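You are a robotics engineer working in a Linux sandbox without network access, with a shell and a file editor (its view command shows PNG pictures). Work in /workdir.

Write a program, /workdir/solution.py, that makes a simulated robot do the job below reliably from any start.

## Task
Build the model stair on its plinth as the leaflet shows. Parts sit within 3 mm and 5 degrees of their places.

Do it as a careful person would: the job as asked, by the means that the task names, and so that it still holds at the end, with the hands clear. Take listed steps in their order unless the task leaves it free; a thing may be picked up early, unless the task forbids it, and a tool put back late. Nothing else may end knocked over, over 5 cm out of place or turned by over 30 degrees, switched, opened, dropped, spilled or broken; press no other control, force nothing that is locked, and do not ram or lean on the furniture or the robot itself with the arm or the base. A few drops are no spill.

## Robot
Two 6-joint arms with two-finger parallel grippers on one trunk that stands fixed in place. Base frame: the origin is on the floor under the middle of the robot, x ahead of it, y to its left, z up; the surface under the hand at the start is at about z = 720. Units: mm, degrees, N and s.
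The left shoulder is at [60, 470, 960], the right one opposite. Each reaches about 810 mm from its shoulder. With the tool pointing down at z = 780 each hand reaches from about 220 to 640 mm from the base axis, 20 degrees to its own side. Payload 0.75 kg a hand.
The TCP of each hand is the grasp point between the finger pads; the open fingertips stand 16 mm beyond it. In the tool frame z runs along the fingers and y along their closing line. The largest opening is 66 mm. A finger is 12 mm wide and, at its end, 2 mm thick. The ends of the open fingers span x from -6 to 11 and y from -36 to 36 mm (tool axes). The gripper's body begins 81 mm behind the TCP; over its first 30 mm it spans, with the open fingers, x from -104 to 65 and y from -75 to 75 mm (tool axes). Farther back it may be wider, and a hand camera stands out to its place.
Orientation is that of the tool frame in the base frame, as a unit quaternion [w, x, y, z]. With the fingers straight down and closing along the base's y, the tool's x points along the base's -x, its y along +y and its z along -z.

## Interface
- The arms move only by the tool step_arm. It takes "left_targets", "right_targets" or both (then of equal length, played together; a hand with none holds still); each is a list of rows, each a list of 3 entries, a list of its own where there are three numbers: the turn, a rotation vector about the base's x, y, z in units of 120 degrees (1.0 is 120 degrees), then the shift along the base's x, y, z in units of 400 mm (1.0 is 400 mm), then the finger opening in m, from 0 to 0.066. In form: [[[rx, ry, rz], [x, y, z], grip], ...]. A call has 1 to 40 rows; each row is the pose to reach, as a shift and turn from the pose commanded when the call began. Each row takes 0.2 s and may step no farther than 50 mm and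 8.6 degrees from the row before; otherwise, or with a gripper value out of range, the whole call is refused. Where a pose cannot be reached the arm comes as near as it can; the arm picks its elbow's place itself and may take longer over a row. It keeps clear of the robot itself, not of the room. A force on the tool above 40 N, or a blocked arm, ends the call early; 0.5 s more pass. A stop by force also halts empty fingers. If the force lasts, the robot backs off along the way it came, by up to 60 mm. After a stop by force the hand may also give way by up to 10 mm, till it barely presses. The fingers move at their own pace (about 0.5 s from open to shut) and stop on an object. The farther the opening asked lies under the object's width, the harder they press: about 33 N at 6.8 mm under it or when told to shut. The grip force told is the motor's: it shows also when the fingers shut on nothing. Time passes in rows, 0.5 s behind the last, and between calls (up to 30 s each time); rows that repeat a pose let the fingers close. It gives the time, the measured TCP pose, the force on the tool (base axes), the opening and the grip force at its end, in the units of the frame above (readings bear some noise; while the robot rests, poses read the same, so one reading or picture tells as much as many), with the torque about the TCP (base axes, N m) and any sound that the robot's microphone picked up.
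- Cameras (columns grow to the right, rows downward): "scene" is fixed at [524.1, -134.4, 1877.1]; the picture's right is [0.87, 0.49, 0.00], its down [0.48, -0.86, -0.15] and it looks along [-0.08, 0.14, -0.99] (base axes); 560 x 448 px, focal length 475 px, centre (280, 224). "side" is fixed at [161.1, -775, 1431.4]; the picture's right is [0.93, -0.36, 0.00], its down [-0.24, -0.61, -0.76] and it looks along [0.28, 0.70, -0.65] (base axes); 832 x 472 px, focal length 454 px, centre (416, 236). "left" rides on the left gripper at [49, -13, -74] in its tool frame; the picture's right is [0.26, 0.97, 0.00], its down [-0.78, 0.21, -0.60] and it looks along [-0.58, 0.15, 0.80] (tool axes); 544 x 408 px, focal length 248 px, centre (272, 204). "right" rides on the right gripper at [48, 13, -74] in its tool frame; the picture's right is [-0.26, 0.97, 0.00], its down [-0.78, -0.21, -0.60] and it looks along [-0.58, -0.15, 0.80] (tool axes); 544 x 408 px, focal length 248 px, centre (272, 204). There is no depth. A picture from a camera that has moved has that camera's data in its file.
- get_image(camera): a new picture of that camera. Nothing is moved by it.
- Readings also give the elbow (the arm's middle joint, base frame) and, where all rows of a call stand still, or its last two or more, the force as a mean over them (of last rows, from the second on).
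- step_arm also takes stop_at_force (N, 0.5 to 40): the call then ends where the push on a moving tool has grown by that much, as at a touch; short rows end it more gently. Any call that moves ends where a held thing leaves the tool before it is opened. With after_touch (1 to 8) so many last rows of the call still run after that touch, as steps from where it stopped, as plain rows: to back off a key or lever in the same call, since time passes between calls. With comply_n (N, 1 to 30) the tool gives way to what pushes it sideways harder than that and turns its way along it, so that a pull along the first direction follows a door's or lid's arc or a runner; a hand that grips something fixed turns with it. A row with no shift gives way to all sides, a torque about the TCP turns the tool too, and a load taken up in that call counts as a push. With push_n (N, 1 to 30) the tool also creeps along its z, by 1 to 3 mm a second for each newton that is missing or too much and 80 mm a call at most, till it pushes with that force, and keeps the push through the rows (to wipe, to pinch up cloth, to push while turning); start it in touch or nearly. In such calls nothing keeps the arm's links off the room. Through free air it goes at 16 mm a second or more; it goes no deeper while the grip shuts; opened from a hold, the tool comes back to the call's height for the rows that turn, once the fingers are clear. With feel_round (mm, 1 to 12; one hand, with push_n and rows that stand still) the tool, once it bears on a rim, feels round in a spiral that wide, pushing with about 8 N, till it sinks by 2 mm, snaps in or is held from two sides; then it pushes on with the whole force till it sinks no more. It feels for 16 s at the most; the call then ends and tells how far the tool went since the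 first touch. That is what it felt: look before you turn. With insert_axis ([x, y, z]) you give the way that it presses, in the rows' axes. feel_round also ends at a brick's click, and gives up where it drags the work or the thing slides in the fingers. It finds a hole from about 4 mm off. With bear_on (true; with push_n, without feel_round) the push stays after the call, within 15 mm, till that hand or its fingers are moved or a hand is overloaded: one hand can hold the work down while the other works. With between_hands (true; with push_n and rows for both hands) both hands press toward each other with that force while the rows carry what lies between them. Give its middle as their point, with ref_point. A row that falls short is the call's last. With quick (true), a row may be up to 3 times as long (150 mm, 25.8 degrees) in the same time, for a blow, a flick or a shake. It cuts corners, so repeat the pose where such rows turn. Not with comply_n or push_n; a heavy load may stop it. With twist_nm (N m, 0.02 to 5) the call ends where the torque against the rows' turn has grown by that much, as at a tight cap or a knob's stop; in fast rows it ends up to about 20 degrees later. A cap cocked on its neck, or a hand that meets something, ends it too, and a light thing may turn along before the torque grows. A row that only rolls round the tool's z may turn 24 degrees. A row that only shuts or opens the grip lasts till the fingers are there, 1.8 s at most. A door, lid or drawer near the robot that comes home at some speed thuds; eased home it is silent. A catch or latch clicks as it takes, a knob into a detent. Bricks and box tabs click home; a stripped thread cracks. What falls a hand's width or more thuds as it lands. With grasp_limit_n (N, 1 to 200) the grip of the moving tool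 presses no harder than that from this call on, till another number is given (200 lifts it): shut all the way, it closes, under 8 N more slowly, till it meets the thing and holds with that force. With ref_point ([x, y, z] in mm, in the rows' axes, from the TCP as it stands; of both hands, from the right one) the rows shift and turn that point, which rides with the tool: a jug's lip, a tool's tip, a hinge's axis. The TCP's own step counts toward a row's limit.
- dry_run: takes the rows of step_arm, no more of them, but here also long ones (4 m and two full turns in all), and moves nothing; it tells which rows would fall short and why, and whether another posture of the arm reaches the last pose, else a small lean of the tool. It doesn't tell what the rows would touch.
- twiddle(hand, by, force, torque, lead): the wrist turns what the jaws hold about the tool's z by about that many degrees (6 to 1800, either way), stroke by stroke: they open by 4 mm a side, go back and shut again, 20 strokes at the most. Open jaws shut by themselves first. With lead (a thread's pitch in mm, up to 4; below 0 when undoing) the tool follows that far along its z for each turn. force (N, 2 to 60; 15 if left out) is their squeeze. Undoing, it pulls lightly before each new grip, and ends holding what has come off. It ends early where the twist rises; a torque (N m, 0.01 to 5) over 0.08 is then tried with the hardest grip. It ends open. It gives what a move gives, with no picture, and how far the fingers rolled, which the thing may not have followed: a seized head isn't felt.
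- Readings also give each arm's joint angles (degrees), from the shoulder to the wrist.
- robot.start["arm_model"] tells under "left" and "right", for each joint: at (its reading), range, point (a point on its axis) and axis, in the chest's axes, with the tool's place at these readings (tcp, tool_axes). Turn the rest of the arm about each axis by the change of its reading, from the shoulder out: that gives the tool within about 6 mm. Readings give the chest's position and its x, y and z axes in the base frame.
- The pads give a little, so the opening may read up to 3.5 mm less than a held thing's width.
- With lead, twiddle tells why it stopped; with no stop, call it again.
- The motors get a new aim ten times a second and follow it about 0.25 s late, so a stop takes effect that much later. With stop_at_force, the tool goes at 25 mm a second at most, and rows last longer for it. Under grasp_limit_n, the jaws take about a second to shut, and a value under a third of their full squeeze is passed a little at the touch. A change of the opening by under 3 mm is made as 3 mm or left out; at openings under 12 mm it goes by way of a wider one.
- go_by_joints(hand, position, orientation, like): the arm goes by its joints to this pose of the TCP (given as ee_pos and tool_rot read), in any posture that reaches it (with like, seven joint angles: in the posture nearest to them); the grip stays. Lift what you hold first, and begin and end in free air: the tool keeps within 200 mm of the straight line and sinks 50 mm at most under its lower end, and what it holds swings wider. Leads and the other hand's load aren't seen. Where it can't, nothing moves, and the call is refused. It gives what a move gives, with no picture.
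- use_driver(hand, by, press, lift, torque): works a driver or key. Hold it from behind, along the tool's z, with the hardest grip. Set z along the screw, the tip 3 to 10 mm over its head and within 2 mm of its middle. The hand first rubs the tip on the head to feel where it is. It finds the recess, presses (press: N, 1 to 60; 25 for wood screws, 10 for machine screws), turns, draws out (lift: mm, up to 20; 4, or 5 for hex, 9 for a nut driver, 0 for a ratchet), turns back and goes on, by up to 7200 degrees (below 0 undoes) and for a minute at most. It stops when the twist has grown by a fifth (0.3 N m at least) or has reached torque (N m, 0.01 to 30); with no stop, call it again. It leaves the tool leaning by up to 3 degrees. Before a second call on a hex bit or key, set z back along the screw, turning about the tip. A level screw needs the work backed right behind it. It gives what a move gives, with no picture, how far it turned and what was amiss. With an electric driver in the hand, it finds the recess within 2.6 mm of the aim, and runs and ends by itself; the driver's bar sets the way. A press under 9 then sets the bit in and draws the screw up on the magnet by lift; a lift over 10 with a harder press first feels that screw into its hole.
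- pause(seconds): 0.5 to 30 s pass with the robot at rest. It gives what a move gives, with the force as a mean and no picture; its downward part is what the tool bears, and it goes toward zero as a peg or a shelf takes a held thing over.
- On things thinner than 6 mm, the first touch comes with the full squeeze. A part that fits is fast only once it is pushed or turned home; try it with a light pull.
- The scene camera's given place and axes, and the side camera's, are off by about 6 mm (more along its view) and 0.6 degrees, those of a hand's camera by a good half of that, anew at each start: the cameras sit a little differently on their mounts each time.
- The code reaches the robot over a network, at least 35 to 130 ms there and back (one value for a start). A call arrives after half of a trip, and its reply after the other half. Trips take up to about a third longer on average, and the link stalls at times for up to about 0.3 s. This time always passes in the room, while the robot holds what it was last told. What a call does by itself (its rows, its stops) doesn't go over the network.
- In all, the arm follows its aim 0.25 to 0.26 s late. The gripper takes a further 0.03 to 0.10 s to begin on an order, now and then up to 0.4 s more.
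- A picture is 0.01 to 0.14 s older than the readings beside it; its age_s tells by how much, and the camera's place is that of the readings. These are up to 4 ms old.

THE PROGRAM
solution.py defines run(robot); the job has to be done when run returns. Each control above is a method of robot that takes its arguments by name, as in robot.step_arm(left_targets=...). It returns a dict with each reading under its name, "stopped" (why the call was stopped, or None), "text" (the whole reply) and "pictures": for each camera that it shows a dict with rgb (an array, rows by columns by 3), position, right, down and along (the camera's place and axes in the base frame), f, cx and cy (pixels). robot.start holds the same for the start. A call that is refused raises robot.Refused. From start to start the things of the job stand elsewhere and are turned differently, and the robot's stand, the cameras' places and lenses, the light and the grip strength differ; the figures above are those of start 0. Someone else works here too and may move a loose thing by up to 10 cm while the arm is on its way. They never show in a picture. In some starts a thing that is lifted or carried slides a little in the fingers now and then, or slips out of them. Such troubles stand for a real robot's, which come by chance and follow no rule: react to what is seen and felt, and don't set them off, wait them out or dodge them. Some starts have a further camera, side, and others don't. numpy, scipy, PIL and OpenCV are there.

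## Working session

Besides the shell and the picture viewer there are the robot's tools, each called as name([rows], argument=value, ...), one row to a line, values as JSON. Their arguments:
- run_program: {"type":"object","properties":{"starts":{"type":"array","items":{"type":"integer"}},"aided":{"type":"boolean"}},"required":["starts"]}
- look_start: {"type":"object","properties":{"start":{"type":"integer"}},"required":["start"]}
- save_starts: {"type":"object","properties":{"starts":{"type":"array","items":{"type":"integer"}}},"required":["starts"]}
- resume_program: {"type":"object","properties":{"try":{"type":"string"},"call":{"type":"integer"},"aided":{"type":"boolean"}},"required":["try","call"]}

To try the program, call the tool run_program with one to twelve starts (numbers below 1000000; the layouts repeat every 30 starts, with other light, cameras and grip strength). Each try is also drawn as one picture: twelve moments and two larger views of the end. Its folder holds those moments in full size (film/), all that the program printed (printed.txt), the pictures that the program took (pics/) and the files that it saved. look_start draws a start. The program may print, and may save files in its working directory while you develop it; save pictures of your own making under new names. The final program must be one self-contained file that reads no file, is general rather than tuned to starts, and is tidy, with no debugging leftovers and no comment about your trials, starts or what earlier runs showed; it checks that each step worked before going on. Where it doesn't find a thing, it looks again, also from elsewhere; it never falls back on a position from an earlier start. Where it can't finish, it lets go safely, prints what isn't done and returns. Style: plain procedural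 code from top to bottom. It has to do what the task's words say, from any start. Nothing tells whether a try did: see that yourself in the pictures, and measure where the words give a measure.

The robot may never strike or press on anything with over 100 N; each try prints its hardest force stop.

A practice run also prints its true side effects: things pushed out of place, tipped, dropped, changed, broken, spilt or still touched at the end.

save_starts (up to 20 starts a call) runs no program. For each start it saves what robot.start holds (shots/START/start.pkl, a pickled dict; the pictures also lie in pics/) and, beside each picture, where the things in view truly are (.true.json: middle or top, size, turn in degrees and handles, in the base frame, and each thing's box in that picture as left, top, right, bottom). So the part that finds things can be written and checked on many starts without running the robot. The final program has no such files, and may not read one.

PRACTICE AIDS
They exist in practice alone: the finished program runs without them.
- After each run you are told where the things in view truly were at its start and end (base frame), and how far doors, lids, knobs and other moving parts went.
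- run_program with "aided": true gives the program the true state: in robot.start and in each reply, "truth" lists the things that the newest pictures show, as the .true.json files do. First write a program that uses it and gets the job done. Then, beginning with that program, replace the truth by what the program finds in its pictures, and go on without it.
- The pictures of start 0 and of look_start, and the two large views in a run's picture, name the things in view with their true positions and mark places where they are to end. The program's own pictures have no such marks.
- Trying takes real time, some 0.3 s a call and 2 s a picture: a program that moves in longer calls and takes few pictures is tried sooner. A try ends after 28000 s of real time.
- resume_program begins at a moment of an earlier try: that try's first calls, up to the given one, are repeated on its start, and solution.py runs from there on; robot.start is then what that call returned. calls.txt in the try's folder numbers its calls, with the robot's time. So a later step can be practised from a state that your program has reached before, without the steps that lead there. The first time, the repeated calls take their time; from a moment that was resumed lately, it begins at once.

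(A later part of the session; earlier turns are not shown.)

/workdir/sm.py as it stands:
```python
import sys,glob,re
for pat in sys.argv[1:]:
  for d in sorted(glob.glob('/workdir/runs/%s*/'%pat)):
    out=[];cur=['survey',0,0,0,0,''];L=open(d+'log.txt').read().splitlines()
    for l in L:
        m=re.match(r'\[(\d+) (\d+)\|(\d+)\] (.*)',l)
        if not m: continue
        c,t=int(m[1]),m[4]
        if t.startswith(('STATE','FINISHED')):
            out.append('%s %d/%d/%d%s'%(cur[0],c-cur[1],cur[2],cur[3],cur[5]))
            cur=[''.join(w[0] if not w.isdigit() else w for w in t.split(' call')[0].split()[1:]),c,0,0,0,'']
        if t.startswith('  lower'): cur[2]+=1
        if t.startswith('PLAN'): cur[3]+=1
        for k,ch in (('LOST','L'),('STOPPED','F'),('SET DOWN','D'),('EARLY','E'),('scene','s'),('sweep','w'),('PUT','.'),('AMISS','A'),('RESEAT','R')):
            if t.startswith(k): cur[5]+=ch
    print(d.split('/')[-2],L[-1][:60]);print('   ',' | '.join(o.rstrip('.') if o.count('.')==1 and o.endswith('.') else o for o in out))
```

run_program(starts=[96,97,98,99,101,102,103,107,109,110,116,119])

```text
start 96: the program ran to its end; ended at 1692 s after 899 calls; force stops 0; side effects: none; picture: runs/046_start96/film.png
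truly, at the start (base frame, mm): plain string middle [465.0, -210.0, 790.0], turned -90.0 degrees; bored string middle [525.0, -210.0, 790.0], turned -90.0 degrees; riser middle [465.0, 422.0, 739.0], turned -90.0 degrees; tread middle [301.0, 487.0, 732.0], turned -82.0 degrees; spindle middle [355.0, -135.0, 786.0], turned -90.0 degrees; riser middle [465.0, 384.0, 739.0], turned -90.0 degrees; tread middle [306.0, 395.0, 732.0], turned -93.0 degrees; spindle middle [355.0, -175.0, 786.0], turned -90.0 degrees; riser middle [465.0, 346.0, 739.0], turned -90.0 degrees; tread middle [299.0, 317.0, 732.0], turned -92.0 degrees; spindle middle [355.0, -215.0, 786.0], turned -90.0 degrees; riser middle [465.0, 308.0, 739.0], turned -90.0 degrees; tread middle [301.0, 240.0, 732.0], turned -87.0 degrees; spindle middle [355.0, -255.0, 786.0], turned -90.0 degrees; handrail middle [344.0, 36.0, 728.0], turned -92.0 degrees; short newel post middle [307.0, -330.0, 804.0], turned -90.0 degrees
truly, at the end (base frame, mm): plain string middle [423.0, 99.0, 796.0], turned -90.0 degrees; bored string middle [507.0, 99.0, 796.0], turned -90.0 degrees; riser middle [465.0, 49.0, 839.0], turned -89.0 degrees; tread middle [466.0, 167.0, 768.0], turned -90.0 degrees; spindle middle [507.0, 167.0, 814.0], turned -11.0 degrees; riser middle [465.0, 93.0, 809.0], turned -90.0 degrees; tread middle [465.0, 124.0, 798.0], turned -90.0 degrees; spindle middle [507.0, 123.0, 844.0], turned -51.0 degrees; riser middle [465.0, 137.0, 779.0], turned -90.0 degrees; tread middle [465.0, 35.0, 858.0], turned -90.0 degrees; spindle middle [507.0, 80.0, 874.0], turned 10.0 degrees; riser middle [465.0, 181.0, 749.0], turned -90.0 degrees; tread middle [466.0, 79.0, 828.0], turned -90.0 degrees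; spindle middle [507.0, 36.0, 904.0], turned 149.0 degrees; handrail middle [507.0, 101.0, 923.0], turned -90.0 degrees; short newel post middle [507.0, 208.0, 804.0], turned -90.0 degrees
The stair is built.

start 97: the program ran to its end; ended at 1815 s after 943 calls; force stops 0; side effects: none; picture: runs/046_start97/film.png
truly, at the start (base frame, mm): plain string middle [515.0, -410.0, 790.0], turned -90.0 degrees; bored string middle [575.0, -410.0, 790.0], turned -90.0 degrees; riser middle [515.0, 222.0, 739.0], turned -90.0 degrees; tread middle [338.0, 279.0, 732.0], turned -90.0 degrees; spindle middle [405.0, -335.0, 786.0], turned -90.0 degrees; riser middle [515.0, 184.0, 739.0], turned -90.0 degrees; tread middle [354.0, 200.0, 732.0], turned -87.0 degrees; spindle middle [405.0, -375.0, 786.0], turned -90.0 degrees; riser middle [515.0, 146.0, 739.0], turned -90.0 degrees; tread middle [352.0, 124.0, 732.0], turned -90.0 degrees; spindle middle [405.0, -415.0, 786.0], turned -90.0 degrees; riser middle [515.0, 108.0, 739.0], turned -90.0 degrees; tread middle [362.0, 43.0, 732.0], turned -95.0 degrees; spindle middle [405.0, -455.0, 786.0], turned -90.0 degrees; handrail middle [333.0, -194.0, 728.0], turned 62.0 degrees; short newel post middle [357.0, -530.0, 804.0], turned -90.0 degrees
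truly, at the end (base frame, mm): plain string middle [473.0, -101.0, 797.0], turned -90.0 degrees; bored string middle [557.0, -101.0, 796.0], turned -90.0 degrees; riser middle [515.0, -151.0, 839.0], turned 90.0 degrees; tread middle [515.0, -165.0, 858.0], turned -90.0 degrees; spindle middle [557.0, -33.0, 814.0], turned 28.0 degrees; riser middle [515.0, -107.0, 809.0], turned 90.0 degrees; tread middle [515.0, -121.0, 828.0], turned -90.0 degrees; spindle middle [557.0, -77.0, 844.0], turned 73.0 degrees; riser middle [515.0, -63.0, 779.0], turned 90.0 degrees; tread middle [515.0, -77.0, 798.0], turned -90.0 degrees; spindle middle [557.0, -121.0, 874.0], turned 13.0 degrees; riser middle [515.0, -19.0, 749.0], turned -90.0 degrees; tread middle [516.0, -32.0, 768.0], turned -90.0 degrees; spindle middle [557.0, -165.0, 904.0], turned -165.0 degrees; handrail middle [557.0, -100.0, 923.0], turned -90.0 degrees; short newel post middle [557.0, 8.0, 804.0], turned -90.0 degrees
The stair is built.

start 98: the program ran to its end; ended at 1738 s after 940 calls; force stops 0; side effects: none; picture: runs/046_start98/film.png
truly, at the start (base frame, mm): plain string middle [565.0, -310.0, 790.0], turned -90.0 degrees; bored string middle [625.0, -310.0, 790.0], turned -90.0 degrees; riser middle [565.0, 322.0, 739.0], turned -90.0 degrees; tread middle [392.0, 393.0, 732.0], turned -84.0 degrees; spindle middle [455.0, -235.0, 786.0], turned -90.0 degrees; riser middle [565.0, 284.0, 739.0], turned -90.0 degrees; tread middle [406.0, 296.0, 732.0], turned -91.0 degrees; spindle middle [455.0, -275.0, 786.0], turned -90.0 degrees; riser middle [565.0, 246.0, 739.0], turned -90.0 degrees; tread middle [413.0, 216.0, 732.0], turned -84.0 degrees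; spindle middle [455.0, -315.0, 786.0], turned -90.0 degrees; riser middle [565.0, 208.0, 739.0], turned -90.0 degrees; tread middle [402.0, 140.0, 732.0], turned -90.0 degrees; spindle middle [455.0, -355.0, 786.0], turned -90.0 degrees; handrail middle [460.0, -43.0, 728.0], turned -92.0 degrees; short newel post middle [407.0, -430.0, 804.0], turned -90.0 degrees
truly, at the end (base frame, mm): plain string middle [524.0, -1.0, 797.0], turned -90.0 degrees; bored string middle [607.0, -1.0, 796.0], turned -90.0 degrees; riser middle [565.0, -51.0, 839.0], turned 90.0 degrees; tread middle [565.0, -65.0, 858.0], turned -90.0 degrees; spindle middle [607.0, 67.0, 814.0], turned 50.0 degrees; riser middle [565.0, -8.0, 809.0], turned -90.0 degrees; tread middle [565.0, -21.0, 828.0], turned -90.0 degrees; spindle middle [607.0, 23.0, 844.0], turned -51.0 degrees; riser middle [565.0, 36.0, 779.0], turned -90.0 degrees; tread middle [565.0, 23.0, 798.0], turned -90.0 degrees; spindle middle [607.0, -21.0, 874.0], turned 31.0 degrees; riser middle [565.0, 81.0, 749.0], turned -90.0 degrees; tread middle [565.0, 67.0, 768.0], turned -90.0 degrees; spindle middle [607.0, -65.0, 904.0], turned -150.0 degrees; handrail middle [607.0, 1.0, 923.0], turned -90.0 degrees; short newel post middle [607.0, 108.0, 804.0], turned 91.0 degrees
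The stair is built.

start 99: the program ran to its end; ended at 1802 s after 933 calls; force stops 0; side effects: none; picture: runs/046_start99/film.png
truly, at the start (base frame, mm): plain string middle [515.0, -260.0, 790.0], turned -90.0 degrees; bored string middle [575.0, -260.0, 790.0], turned -90.0 degrees; riser middle [515.0, 372.0, 739.0], turned -90.0 degrees; tread middle [352.0, 442.0, 732.0], turned -90.0 degrees; spindle middle [405.0, -185.0, 786.0], turned -90.0 degrees; riser middle [515.0, 334.0, 739.0], turned -90.0 degrees; tread middle [361.0, 352.0, 732.0], turned -86.0 degrees; spindle middle [405.0, -225.0, 786.0], turned -90.0 degrees; riser middle [515.0, 296.0, 739.0], turned -90.0 degrees; tread middle [340.0, 270.0, 732.0], turned -89.0 degrees; spindle middle [405.0, -265.0, 786.0], turned -90.0 degrees; riser middle [515.0, 258.0, 739.0], turned -90.0 degrees; tread middle [352.0, 190.0, 732.0], turned -90.0 degrees; spindle middle [405.0, -305.0, 786.0], turned -90.0 degrees; handrail middle [411.0, -28.0, 728.0], turned 82.0 degrees; short newel post middle [357.0, -380.0, 804.0], turned -90.0 degrees
truly, at the end (base frame, mm): plain string middle [473.0, 49.0, 796.0], turned -90.0 degrees; bored string middle [557.0, 49.0, 796.0], turned -90.0 degrees; riser middle [515.0, -1.0, 839.0], turned -90.0 degrees; tread middle [515.0, 29.0, 828.0], turned -90.0 degrees; spindle middle [557.0, 117.0, 814.0], turned -51.0 degrees; riser middle [515.0, 43.0, 809.0], turned -90.0 degrees; tread middle [515.0, 73.0, 798.0], turned -90.0 degrees; spindle middle [557.0, 73.0, 844.0], turned -11.0 degrees; riser middle [515.0, 86.0, 779.0], turned 90.0 degrees; tread middle [515.0, -15.0, 858.0], turned -91.0 degrees; spindle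 middle [557.0, 29.0, 874.0], turned 31.0 degrees; riser middle [515.0, 131.0, 749.0], turned -90.0 degrees; tread middle [515.0, 118.0, 768.0], turned -90.0 degrees; spindle middle [557.0, -15.0, 904.0], turned -90.0 degrees; handrail middle [557.0, 51.0, 923.0], turned -90.0 degrees; short newel post middle [557.0, 158.0, 804.0], turned -89.0 degrees
The stair is built.

start 101: the program ran to its end; ended at 1812 s after 958 calls; force stops 0; side effects: none; picture: runs/046_start101/film.png
truly, at the start (base frame, mm): plain string middle [465.0, -360.0, 790.0], turned -90.0 degrees; bored string middle [525.0, -360.0, 790.0], turned -90.0 degrees; riser middle [465.0, 272.0, 739.0], turned -90.0 degrees; tread middle [305.0, 334.0, 732.0], turned -93.0 degrees; spindle middle [355.0, -285.0, 786.0], turned -90.0 degrees; riser middle [465.0, 234.0, 739.0], turned -90.0 degrees; tread middle [304.0, 253.0, 732.0], turned -88.0 degrees; spindle middle [355.0, -325.0, 786.0], turned -90.0 degrees; riser middle [465.0, 196.0, 739.0], turned -90.0 degrees; tread middle [301.0, 174.0, 732.0], turned -92.0 degrees; spindle middle [355.0, -365.0, 786.0], turned -90.0 degrees; riser middle [465.0, 158.0, 739.0], turned -90.0 degrees; tread middle [302.0, 90.0, 732.0], turned -82.0 degrees; spindle middle [355.0, -405.0, 786.0], turned -90.0 degrees; handrail middle [577.0, 13.0, 728.0], turned 94.0 degrees; short newel post middle [307.0, -480.0, 804.0], turned -90.0 degrees
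truly, at the end (base frame, mm): plain string middle [423.0, -51.0, 797.0], turned -90.0 degrees; bored string middle [507.0, -51.0, 797.0], turned -90.0 degrees; riser middle [465.0, -101.0, 839.0], turned 90.0 degrees; tread middle [465.0, 18.0, 768.0], turned -90.0 degrees; spindle middle [507.0, 18.0, 814.0], turned 29.0 degrees; riser middle [464.0, -57.0, 809.0], turned -90.0 degrees; tread middle [465.0, -71.0, 828.0], turned -90.0 degrees; spindle middle [507.0, -27.0, 844.0], turned 50.0 degrees; riser middle [465.0, -13.0, 779.0], turned -90.0 degrees; tread middle [465.0, -114.0, 858.0], turned -90.0 degrees; spindle middle [507.0, -70.0, 874.0], turned -10.0 degrees; riser middle [465.0, 31.0, 749.0], turned -90.0 degrees; tread middle [465.0, -27.0, 798.0], turned -90.0 degrees; spindle middle [507.0, -114.0, 904.0], turned 174.0 degrees; handrail middle [507.0, -49.0, 923.0], turned -90.0 degrees; short newel post middle [507.0, 58.0, 804.0], turned -90.0 degrees
The stair is built.

start 102: the program ran to its end; ended at 2038 s after 1102 calls; force stops 0; side effects: none; picture: runs/046_start102/film.png
truly, at the start (base frame, mm): plain string middle [565.0, -310.0, 790.0], turned -90.0 degrees; bored string middle [625.0, -310.0, 790.0], turned -90.0 degrees; riser middle [565.0, 322.0, 739.0], turned -90.0 degrees; tread middle [417.0, 396.0, 732.0], turned -91.0 degrees; spindle middle [455.0, -235.0, 786.0], turned -90.0 degrees; riser middle [565.0, 284.0, 739.0], turned -90.0 degrees; tread middle [404.0, 308.0, 732.0], turned -92.0 degrees; spindle middle [455.0, -275.0, 786.0], turned -90.0 degrees; riser middle [565.0, 246.0, 739.0], turned -90.0 degrees; tread middle [407.0, 214.0, 732.0], turned -94.0 degrees; spindle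 middle [455.0, -315.0, 786.0], turned -90.0 degrees; riser middle [565.0, 208.0, 739.0], turned -90.0 degrees; tread middle [402.0, 140.0, 732.0], turned -90.0 degrees; spindle middle [455.0, -355.0, 786.0], turned -90.0 degrees; handrail middle [435.0, -64.0, 728.0], turned -87.0 degrees; short newel post middle [407.0, -430.0, 804.0], turned -90.0 degrees
truly, at the end (base frame, mm): plain string middle [523.0, -1.0, 797.0], turned -90.0 degrees; bored string middle [607.0, -1.0, 796.0], turned -90.0 degrees; riser middle [565.0, -51.0, 839.0], turned 91.0 degrees; tread middle [565.0, -64.0, 858.0], turned -90.0 degrees; spindle middle [607.0, 68.0, 814.0], turned 90.0 degrees; riser middle [565.0, -7.0, 809.0], turned -90.0 degrees; tread middle [565.0, -21.0, 828.0], turned -90.0 degrees; spindle middle [607.0, 24.0, 844.0], turned -50.0 degrees; riser middle [565.0, 37.0, 779.0], turned -90.0 degrees; tread middle [566.0, 68.0, 768.0], turned -90.0 degrees; spindle middle [607.0, -20.0, 874.0], turned 31.0 degrees; riser middle [565.0, 81.0, 749.0], turned -90.0 degrees; tread middle [566.0, 23.0, 798.0], turned -90.0 degrees; spindle middle [607.0, -64.0, 904.0], turned -150.0 degrees; handrail middle [607.0, 0.0, 923.0], turned -90.0 degrees; short newel post middle [607.0, 108.0, 804.0], turned 90.0 degrees
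The stair is built.

start 103: the program ran to its end; ended at 1685 s after 919 calls; force stops 0; side effects: none; picture: runs/046_start103/film.png
truly, at the start (base frame, mm): plain string middle [465.0, -360.0, 790.0], turned -90.0 degrees; bored string middle [525.0, -360.0, 790.0], turned -90.0 degrees; riser middle [465.0, 272.0, 739.0], turned -90.0 degrees; tread middle [291.0, 334.0, 732.0], turned -87.0 degrees; spindle middle [355.0, -285.0, 786.0], turned -90.0 degrees; riser middle [465.0, 234.0, 739.0], turned -90.0 degrees; tread middle [294.0, 259.0, 732.0], turned -92.0 degrees; spindle middle [355.0, -325.0, 786.0], turned -90.0 degrees; riser middle [465.0, 196.0, 739.0], turned -90.0 degrees; tread middle [309.0, 175.0, 732.0], turned -89.0 degrees; spindle middle [355.0, -365.0, 786.0], turned -90.0 degrees; riser middle [465.0, 158.0, 739.0], turned -90.0 degrees; tread middle [313.0, 92.0, 732.0], turned -86.0 degrees; spindle middle [355.0, -405.0, 786.0], turned -90.0 degrees; handrail middle [255.0, -286.0, 728.0], turned -88.0 degrees; short newel post middle [307.0, -480.0, 804.0], turned -90.0 degrees
truly, at the end (base frame, mm): plain string middle [423.0, -51.0, 796.0], turned -90.0 degrees; bored string middle [507.0, -51.0, 796.0], turned -90.0 degrees; riser middle [466.0, -101.0, 839.0], turned 90.0 degrees; tread middle [465.0, -115.0, 858.0], turned -90.0 degrees; spindle middle [507.0, 17.0, 814.0], turned 27.0 degrees; riser middle [465.0, -58.0, 809.0], turned -90.0 degrees; tread middle [466.0, 17.0, 768.0], turned -90.0 degrees; spindle middle [507.0, -27.0, 844.0], turned 70.0 degrees; riser middle [465.0, -13.0, 779.0], turned -90.0 degrees; tread middle [465.0, -27.0, 798.0], turned -90.0 degrees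; spindle middle [507.0, -71.0, 874.0], turned 12.0 degrees; riser middle [465.0, 31.0, 749.0], turned -90.0 degrees; tread middle [466.0, -71.0, 828.0], turned -90.0 degrees; spindle middle [507.0, -115.0, 904.0], turned 10.0 degrees; handrail middle [507.0, -50.0, 923.0], turned -90.0 degrees; short newel post middle [507.0, 58.0, 804.0], turned -90.0 degrees
The stair is built.

start 107: the program ran to its end; ended at 1735 s after 879 calls; force stops 0; side effects: none; picture: runs/046_start107/film.png
truly, at the start (base frame, mm): plain string middle [465.0, -260.0, 790.0], turned -90.0 degrees; bored string middle [525.0, -260.0, 790.0], turned -90.0 degrees; riser middle [465.0, 372.0, 739.0], turned -90.0 degrees; tread middle [301.0, 439.0, 732.0], turned -91.0 degrees; spindle middle [355.0, -185.0, 786.0], turned -90.0 degrees; riser middle [465.0, 334.0, 739.0], turned -90.0 degrees; tread middle [312.0, 358.0, 732.0], turned -85.0 degrees; spindle middle [355.0, -225.0, 786.0], turned -90.0 degrees; riser middle [465.0, 296.0, 739.0], turned -90.0 degrees; tread middle [305.0, 263.0, 732.0], turned -85.0 degrees; spindle middle [355.0, -265.0, 786.0], turned -90.0 degrees; riser middle [465.0, 258.0, 739.0], turned -90.0 degrees; tread middle [302.0, 190.0, 732.0], turned -90.0 degrees; spindle middle [355.0, -305.0, 786.0], turned -90.0 degrees; handrail middle [321.0, -19.0, 728.0], turned -87.0 degrees; short newel post middle [307.0, -380.0, 804.0], turned -90.0 degrees
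truly, at the end (base frame, mm): plain string middle [423.0, 49.0, 797.0], turned -90.0 degrees; bored string middle [507.0, 49.0, 796.0], turned -90.0 degrees; riser middle [464.0, -1.0, 839.0], turned 90.0 degrees; tread middle [465.0, -15.0, 858.0], turned -90.0 degrees; spindle middle [507.0, 117.0, 814.0], turned -10.0 degrees; riser middle [465.0, 42.0, 809.0], turned -90.0 degrees; tread middle [465.0, 117.0, 768.0], turned -90.0 degrees; spindle middle [507.0, 73.0, 844.0], turned -70.0 degrees; riser middle [465.0, 86.0, 779.0], turned 90.0 degrees; tread middle [465.0, 74.0, 798.0], turned -90.0 degrees; spindle middle [507.0, 29.0, 874.0], turned 10.0 degrees; riser middle [465.0, 131.0, 749.0], turned -90.0 degrees; tread middle [465.0, 29.0, 828.0], turned -90.0 degrees; spindle middle [507.0, -15.0, 904.0], turned -169.0 degrees; handrail middle [507.0, 51.0, 923.0], turned -90.0 degrees; short newel post middle [507.0, 158.0, 804.0], turned -90.0 degrees
The stair is built.

start 109: the program ran to its end; ended at 1738 s after 934 calls; force stops 0; side effects: none; picture: runs/046_start109/film.png
truly, at the start (base frame, mm): plain string middle [465.0, -210.0, 790.0], turned -90.0 degrees; bored string middle [525.0, -210.0, 790.0], turned -90.0 degrees; riser middle [465.0, 422.0, 739.0], turned -90.0 degrees; tread middle [315.0, 479.0, 732.0], turned -90.0 degrees; spindle middle [355.0, -135.0, 786.0], turned -90.0 degrees; riser middle [465.0, 384.0, 739.0], turned -90.0 degrees; tread middle [301.0, 405.0, 732.0], turned -89.0 degrees; spindle middle [355.0, -175.0, 786.0], turned -90.0 degrees; riser middle [465.0, 346.0, 739.0], turned -90.0 degrees; tread middle [312.0, 332.0, 732.0], turned -87.0 degrees; spindle middle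 [355.0, -215.0, 786.0], turned -90.0 degrees; riser middle [465.0, 308.0, 739.0], turned -90.0 degrees; tread middle [302.0, 241.0, 732.0], turned -90.0 degrees; spindle middle [355.0, -255.0, 786.0], turned -90.0 degrees; handrail middle [340.0, 32.0, 728.0], turned 92.0 degrees; short newel post middle [307.0, -330.0, 804.0], turned -90.0 degrees
truly, at the end (base frame, mm): plain string middle [423.0, 99.0, 797.0], turned -90.0 degrees; bored string middle [507.0, 99.0, 796.0], turned -90.0 degrees; riser middle [464.0, 49.0, 839.0], turned -90.0 degrees; tread middle [466.0, 167.0, 768.0], turned -90.0 degrees; spindle middle [507.0, 168.0, 814.0], turned 8.0 degrees; riser middle [465.0, 93.0, 809.0], turned -90.0 degrees; tread middle [465.0, 123.0, 798.0], turned -90.0 degrees; spindle middle [507.0, 124.0, 844.0], turned -10.0 degrees; riser middle [465.0, 137.0, 779.0], turned -90.0 degrees; tread middle [465.0, 36.0, 858.0], turned -90.0 degrees; spindle middle [507.0, 80.0, 874.0], turned 10.0 degrees; riser middle [465.0, 181.0, 749.0], turned -90.0 degrees; tread middle [465.0, 80.0, 828.0], turned -90.0 degrees; spindle middle [508.0, 36.0, 904.0], turned 150.0 degrees; handrail middle [507.0, 101.0, 923.0], turned -90.0 degrees; short newel post middle [507.0, 208.0, 804.0], turned -90.0 degrees
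The stair is built.

start 110: the program ran to its end; ended at 1702 s after 924 calls; force stops 0; side effects: none; picture: runs/046_start110/film.png
truly, at the start (base frame, mm): plain string middle [465.0, -310.0, 790.0], turned -90.0 degrees; bored string middle [525.0, -310.0, 790.0], turned -90.0 degrees; riser middle [465.0, 322.0, 739.0], turned -90.0 degrees; tread middle [311.0, 388.0, 732.0], turned -90.0 degrees; spindle middle [355.0, -235.0, 786.0], turned -90.0 degrees; riser middle [465.0, 284.0, 739.0], turned -90.0 degrees; tread middle [302.0, 309.0, 732.0], turned -90.0 degrees; spindle middle [355.0, -275.0, 786.0], turned -90.0 degrees; riser middle [465.0, 246.0, 739.0], turned -90.0 degrees; tread middle [309.0, 224.0, 732.0], turned -102.0 degrees; spindle middle [355.0, -315.0, 786.0], turned -90.0 degrees; riser middle [465.0, 208.0, 739.0], turned -90.0 degrees; tread middle [291.0, 139.0, 732.0], turned -93.0 degrees; spindle middle [355.0, -355.0, 786.0], turned -90.0 degrees; handrail middle [366.0, -59.0, 728.0], turned -91.0 degrees; short newel post middle [307.0, -430.0, 804.0], turned -90.0 degrees
truly, at the end (base frame, mm): plain string middle [423.0, -1.0, 796.0], turned -90.0 degrees; bored string middle [507.0, -1.0, 796.0], turned -90.0 degrees; riser middle [465.0, -51.0, 839.0], turned -90.0 degrees; tread middle [465.0, 23.0, 798.0], turned -90.0 degrees; spindle middle [507.0, 68.0, 814.0], turned -51.0 degrees; riser middle [465.0, -7.0, 809.0], turned -90.0 degrees; tread middle [465.0, 67.0, 768.0], turned -90.0 degrees; spindle middle [507.0, 24.0, 844.0], turned 30.0 degrees; riser middle [465.0, 37.0, 779.0], turned 90.0 degrees; tread middle [465.0, -21.0, 828.0], turned -90.0 degrees; spindle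 middle [507.0, -21.0, 874.0], turned 11.0 degrees; riser middle [465.0, 81.0, 749.0], turned 90.0 degrees; tread middle [465.0, -65.0, 858.0], turned -90.0 degrees; spindle middle [507.0, -65.0, 904.0], turned -10.0 degrees; handrail middle [507.0, 1.0, 923.0], turned -90.0 degrees; short newel post middle [507.0, 108.0, 804.0], turned -90.0 degrees
The stair is built.

start 116: the program ran to its end; ended at 1771 s after 925 calls; force stops 0; side effects: none; picture: runs/046_start116/film.png
truly, at the start (base frame, mm): plain string middle [515.0, -260.0, 790.0], turned -90.0 degrees; bored string middle [575.0, -260.0, 790.0], turned -90.0 degrees; riser middle [515.0, 372.0, 739.0], turned -90.0 degrees; tread middle [359.0, 442.0, 732.0], turned -92.0 degrees; spindle middle [405.0, -185.0, 786.0], turned -90.0 degrees; riser middle [515.0, 334.0, 739.0], turned -90.0 degrees; tread middle [343.0, 361.0, 732.0], turned -82.0 degrees; spindle middle [405.0, -225.0, 786.0], turned -90.0 degrees; riser middle [515.0, 296.0, 739.0], turned -90.0 degrees; tread middle [342.0, 275.0, 732.0], turned -92.0 degrees; spindle middle [405.0, -265.0, 786.0], turned -90.0 degrees; riser middle [515.0, 258.0, 739.0], turned -90.0 degrees; tread middle [342.0, 193.0, 732.0], turned -85.0 degrees; spindle middle [405.0, -305.0, 786.0], turned -90.0 degrees; handrail middle [611.0, 57.0, 728.0], turned -95.0 degrees; short newel post middle [357.0, -380.0, 804.0], turned -90.0 degrees
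truly, at the end (base frame, mm): plain string middle [473.0, 49.0, 797.0], turned -90.0 degrees; bored string middle [557.0, 49.0, 796.0], turned -90.0 degrees; riser middle [515.0, -1.0, 839.0], turned -90.0 degrees; tread middle [515.0, 73.0, 798.0], turned -90.0 degrees; spindle middle [557.0, 117.0, 814.0], turned -53.0 degrees; riser middle [515.0, 43.0, 809.0], turned -90.0 degrees; tread middle [515.0, 118.0, 768.0], turned -90.0 degrees; spindle middle [557.0, 73.0, 844.0], turned -50.0 degrees; riser middle [515.0, 87.0, 779.0], turned 90.0 degrees; tread middle [515.0, 29.0, 828.0], turned -90.0 degrees; spindle middle [557.0, 29.0, 874.0], turned 30.0 degrees; riser middle [515.0, 131.0, 749.0], turned -90.0 degrees; tread middle [515.0, -15.0, 858.0], turned -90.0 degrees; spindle middle [557.0, -15.0, 904.0], turned -149.0 degrees; handrail middle [557.0, 51.0, 923.0], turned -90.0 degrees; short newel post middle [557.0, 158.0, 804.0], turned -90.0 degrees
The stair is built.

start 119: the program ran to its end; ended at 1881 s after 1009 calls; force stops 0; side effects: none; picture: runs/046_start119/film.png
truly, at the start (base frame, mm): plain string middle [465.0, -210.0, 790.0], turned -90.0 degrees; bored string middle [525.0, -210.0, 790.0], turned -90.0 degrees; riser middle [465.0, 422.0, 739.0], turned -90.0 degrees; tread middle [302.0, 485.0, 732.0], turned -90.0 degrees; spindle middle [355.0, -135.0, 786.0], turned -90.0 degrees; riser middle [465.0, 384.0, 739.0], turned -90.0 degrees; tread middle [309.0, 401.0, 732.0], turned -86.0 degrees; spindle middle [355.0, -175.0, 786.0], turned -90.0 degrees; riser middle [465.0, 346.0, 739.0], turned -90.0 degrees; tread middle [302.0, 324.0, 732.0], turned -90.0 degrees; spindle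 middle [355.0, -215.0, 786.0], turned -90.0 degrees; riser middle [465.0, 308.0, 739.0], turned -90.0 degrees; tread middle [301.0, 242.0, 732.0], turned -87.0 degrees; spindle middle [355.0, -255.0, 786.0], turned -90.0 degrees; handrail middle [399.0, -71.0, 728.0], turned -2.0 degrees; short newel post middle [307.0, -330.0, 804.0], turned -90.0 degrees
truly, at the end (base frame, mm): plain string middle [423.0, 99.0, 797.0], turned -90.0 degrees; bored string middle [507.0, 99.0, 796.0], turned -90.0 degrees; riser middle [465.0, 49.0, 839.0], turned -90.0 degrees; tread middle [466.0, 168.0, 768.0], turned -90.0 degrees; spindle middle [507.0, 167.0, 814.0], turned 9.0 degrees; riser middle [465.0, 93.0, 809.0], turned -90.0 degrees; tread middle [465.0, 35.0, 858.0], turned -90.0 degrees; spindle middle [507.0, 123.0, 844.0], turned -48.0 degrees; riser middle [465.0, 137.0, 779.0], turned -90.0 degrees; tread middle [465.0, 123.0, 798.0], turned -90.0 degrees; spindle middle [507.0, 79.0, 874.0], turned 10.0 degrees; riser middle [465.0, 181.0, 749.0], turned -90.0 degrees; tread middle [466.0, 79.0, 828.0], turned -90.0 degrees; spindle middle [507.0, 35.0, 904.0], turned 149.0 degrees; handrail middle [507.0, 101.0, 923.0], turned -90.0 degrees; short newel post middle [507.0, 208.0, 804.0], turned -90.0 degrees
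The stair is built.
```

```bash
cd /workdir && python3 sm.py 046; grep -h -E "PUT .* (cap|post)" runs/046_*/log.txt | grep -E "upper cap" | cut -c1-100; du -sh runs; df -h /workdir | tail -1
```

```text
046_start101 [958 1812|1865] FINISHED []
    survey 25/0/0 | ps 31/2/2 | bs 32/2/2 | r1 42/5/2 | r2 42/5/2 | r3 44/5/2 | r4 75/6/3 | t1 110/17/3 | t2 48/1/3 | t3 59/3/3 | t4 50/1/3 | sp 35/3/2 | tp 35/3/2 | s1 49/5/2 | s2 37/3/2 | s3 36/3/2 | s4 65/10/2 | h 69/7/3 | lc 34/1/2 | uc 40/2/2
046_start102 [1102 2038|1861] FINISHED []
    survey 36/0/0swE | ps 33/2/2 | bs 71/2/4 | r1 46/5/2 | r2 44/5/2 | r3 43/5/2 | r4 74/6/3 | t1 37/2/2 | t2 35/1/2 | t3 67/6/3 | t4 63/5/3 | sp 56/3/3 | tp 37/3/2 | s1 60/4/3 | s2 39/3/2 | s3 40/3/2 | s4 40/3/2 | h 195/34/4 | lc 46/3/2 | uc 40/1/2
046_start103 [919 1685|1750] FINISHED []
    survey 24/0/0 | ps 33/2/2 | bs 36/3/2 | r1 42/4/2 | r2 43/4/2 | r3 42/4/2 | r4 63/5/3 | t1 58/4/3 | t2 53/3/3 | t3 51/2/3 | t4 53/2/3 | sp 36/3/2 | tp 37/3/2 | s1 99/11/2.A.. | s2 38/3/2 | s3 36/3/2 | s4 40/4/2 | h 62/5/3 | lc 34/1/2 | uc 39/2/2
046_start107 [879 1735|1768] FINISHED []
    survey 24/0/0 | ps 33/2/2 | bs 37/3/2 | r1 46/5/2 | r2 43/5/2 | r3 46/6/2 | r4 39/4/2 | t1 69/1/4 | t2 47/1/3 | t3 59/3/3 | t4 48/1/3 | sp 51/2/3 | tp 38/3/2 | s1 38/3/2 | s2 44/5/2 | s3 36/3/2 | s4 38/3/2 | h 50/6/2 | lc 53/1/3 | uc 40/2/2
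046_start109 [934 1738|1792] FINISHED []
    survey 24/0/0 | ps 46/4/2 | bs 52/3/3 | r1 46/6/2 | r2 44/5/2 | r3 40/4/2 | r4 42/5/2 | t1 68/3/4 | t2 35/2/2 | t3 64/5/3 | t4 35/1/2 | sp 57/3/3 | tp 37/3/2 | s1 67/8/2 | s2 55/6/2 | s3 50/7/2 | s4 37/3/2 | h 58/4/3 | lc 35/1/2 | uc 42/2/2
046_start110 [924 1702|1780] FINISHED []
    survey 25/0/0 | ps 34/3/2 | bs 46/4/2 | r1 45/5/2 | r2 41/4/2 | r3 44/5/2 | r4 45/6/2 | t1 52/2/3 | t2 108/17/3 | t3 49/1/3 | t4 56/2/3 | sp 50/2/3 | tp 38/3/2 | s1 37/3/2 | s2 59/6/2 | s3 36/3/2 | s4 36/3/2 | h 49/6/2 | lc 38/1/2 | uc 36/1/2
046_start116 [925 1771|1767] FINISHED []
    survey 27/0/0E | ps 34/2/2 | bs 29/1/2 | r1 43/4/2 | r2 52/6/2 | r3 40/4/2 | r4 52/5/2 | t1 77/4/4 | t2 71/4/4 | t3 54/3/3 | t4 50/2/3 | sp 55/3/3 | tp 39/3/2 | s1 41/3/2 | s2 37/3/2 | s3 36/3/2 | s4 42/5/2 | h 70/6/3 | lc 39/2/2 | uc 37/1/2
046_start119 [1009 1881|1817] FINISHED []
    survey 24/0/0 | ps 46/4/2 | bs 73/6/3 | r1 41/5/2 | r2 44/5/2 | r3 40/4/2 | r4 63/7/2 | t1 71/1/4 | t2 76/1/4.A.. | t3 55/2/3 | t4 91/9/4.... | sp 54/3/3 | tp 38/3/2 | s1 46/4/2 | s2 39/3/2 | s3 36/2/2 | s4 40/4/2 | h 50/5/2 | lc 41/2/2 | uc 41/1/2
046_start96 [899 1692|1787] FINISHED []
    survey 24/0/0 | ps 32/2/2 | bs 51/3/3 | r1 39/4/2 | r2 40/4/2 | r3 40/4/2 | r4 41/5/2 | t1 63/9/2 | t2 103/20/2 | t3 61/4/3 | t4 36/2/2 | sp 54/3/3 | tp 37/3/2 | s1 39/3/2 | s2 38/3/2 | s3 39/3/2 | s4 44/5/2 | h 47/5/2 | lc 35/2/2 | uc 36/1/2
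046_start97 [943 1815|1719] FINISHED []
    survey 27/0/0 | ps 31/2/2 | bs 66/6/2 | r1 39/4/2 | r2 58/5/3 | r3 62/5/3 | r4 74/7/3 | t1 34/1/2 | t2 77/8/3 | t3 51/1/3 | t4 61/4/3 | sp 33/2/2 | tp 37/3/2 | s1 37/3/2 | s2 38/3/2 | s3 40/4/2 | s4 39/3/2 | h 63/5/3 | lc 37/1/2 | uc 39/1/2s
046_start98 [940 1738|1656] FINISHED []
    survey 28/0/0 | ps 47/4/2 | bs 70/2/4 | r1 57/7/2 | r2 44/5/2 | r3 58/7/2 | r4 65/5/3 | t1 36/1/2 | t2 35/2/2 | t3 34/1/2 | t4 54/1/3 | sp 71/6/3 | tp 37/3/2 | s1 59/3/3 | s2 41/4/2 | s3 39/3/2 | s4 38/3/2 | h 50/6/2 | lc 34/1/2 | uc 43/3/2
046_start99 [933 1802|1739] FINISHED []
    survey 25/0/0 | ps 51/5/2 | bs 68/5/3 | r1 44/5/2 | r2 42/5/2 | r3 55/6/2 | r4 40/4/2 | t1 42/3/2 | t2 74/2/4 | t3 56/3/3 | t4 32/1/2 | sp 59/4/3 | tp 37/3/2 | s1 46/3/2.A.. | s2 35/3/2 | s3 41/4/2 | s4 40/3/2 | h 68/6/3 | lc 37/1/2 | uc 41/2/2
[953 1795|1860] PUT upper cap 0.52 [-0.15 -0.19 -0.71  0.04 -0.01 -0.07]
[1098 2024|1857] PUT upper cap 0.7 [ 0.28 -0.09 -0.15  0.11 -0.2  -0.15]
[915 1670|1745] PUT upper cap 0.57 [-0.14  0.12  0.08  0.01 -0.   -0.07]
[875 1720|1763] PUT upper cap 0.64 [-0.22  0.27  0.56 -0.05 -0.04 -0.01]
[930 1723|1787] PUT upper cap 0.7 [ 0.3  -0.01 -0.25 -0.04 -0.3  -0.04]
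[920 1687|1775] PUT upper cap 0.7 [-0.51 -0.52 -0.45  0.07 -0.1   0.05]
[921 1758|1761] PUT upper cap 0.73 [-0.45 -0.02 -0.22  0.23  0.01 -0.11]
[1005 1866|1812] PUT upper cap 0.71 [ 0.28 -0.36 -0.2   0.01 -0.22 -0.09]
[895 1677|1782] PUT upper cap 0.58 [-0.44  0.32  0.23  0.02  0.32  0.01]
[939 1802|1713] PUT upper cap 0.68 [-0.12 -0.01 -0.17 -0.05  0.02  0.01]
[936 1723|1646] PUT upper cap 0.68 [ 0.13  0.47 -0.23  0.21 -0.26 -0.09]
[929 1788|1730] PUT upper cap 0.72 [-0.25  0.25 -0.4   0.37 -0.01 -0.07]
15G	runs
/dev/vda        252G   17G   66G  20% /
```

```bash
cd /workdir; ls; cat build.py; wc -l src/*.py
```

```text
__pycache__
ba.py
build.py
dev.py
devhook.py
f.sh
geo.py
lg.sh
mont.py
old
olddev.py
pics
plot.py
r.sh
runs
sh.py
shots
shw.py
sm.py
solution.py
src
start0
tmp
vw.py
x.txt
xlib.py
# usage: build.py final | build.py [last_part_index] [state file]
import sys,glob
text='\n\n'.join(open(f).read() for f in sorted(glob.glob('/workdir/src/*.py')))
if sys.argv[1:2]==['final']:
    text=''.join(l for l in text.splitlines(True) if not l.rstrip().endswith('#D'))
else:
    text+='\n\n'+open('/workdir/devhook.py').read()+'\nDROP=%r'%[d for d in __import__('os').environ.get('DROP','').split(',') if d]+'\nLAST=%s\nRESUME=%r\n'%(sys.argv[1] if sys.argv[1:] else 99,glob.glob('/workdir/runs/%s*/st/%s.pkl'%tuple(sys.argv[2:4]))[0] if sys.argv[2:] else None)
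    if sys.argv[2:]:
        import pickle;print('resume at call',pickle.load(open(glob.glob('/workdir/runs/%s*/st/%s.pkl'%tuple(sys.argv[2:4]))[0],'rb'))['calls'])
open('/workdir/solution.py','w').write(text);compile(text,'solution.py','exec');print(text.count('\n'),'lines')
   228 src/a_geom.py
   224 src/b_arm.py
   184 src/c_kit.py
   207 src/d_see.py
   369 src/e_plan.py
   371 src/f_look.py
   478 src/g_job.py
  2061 total
```

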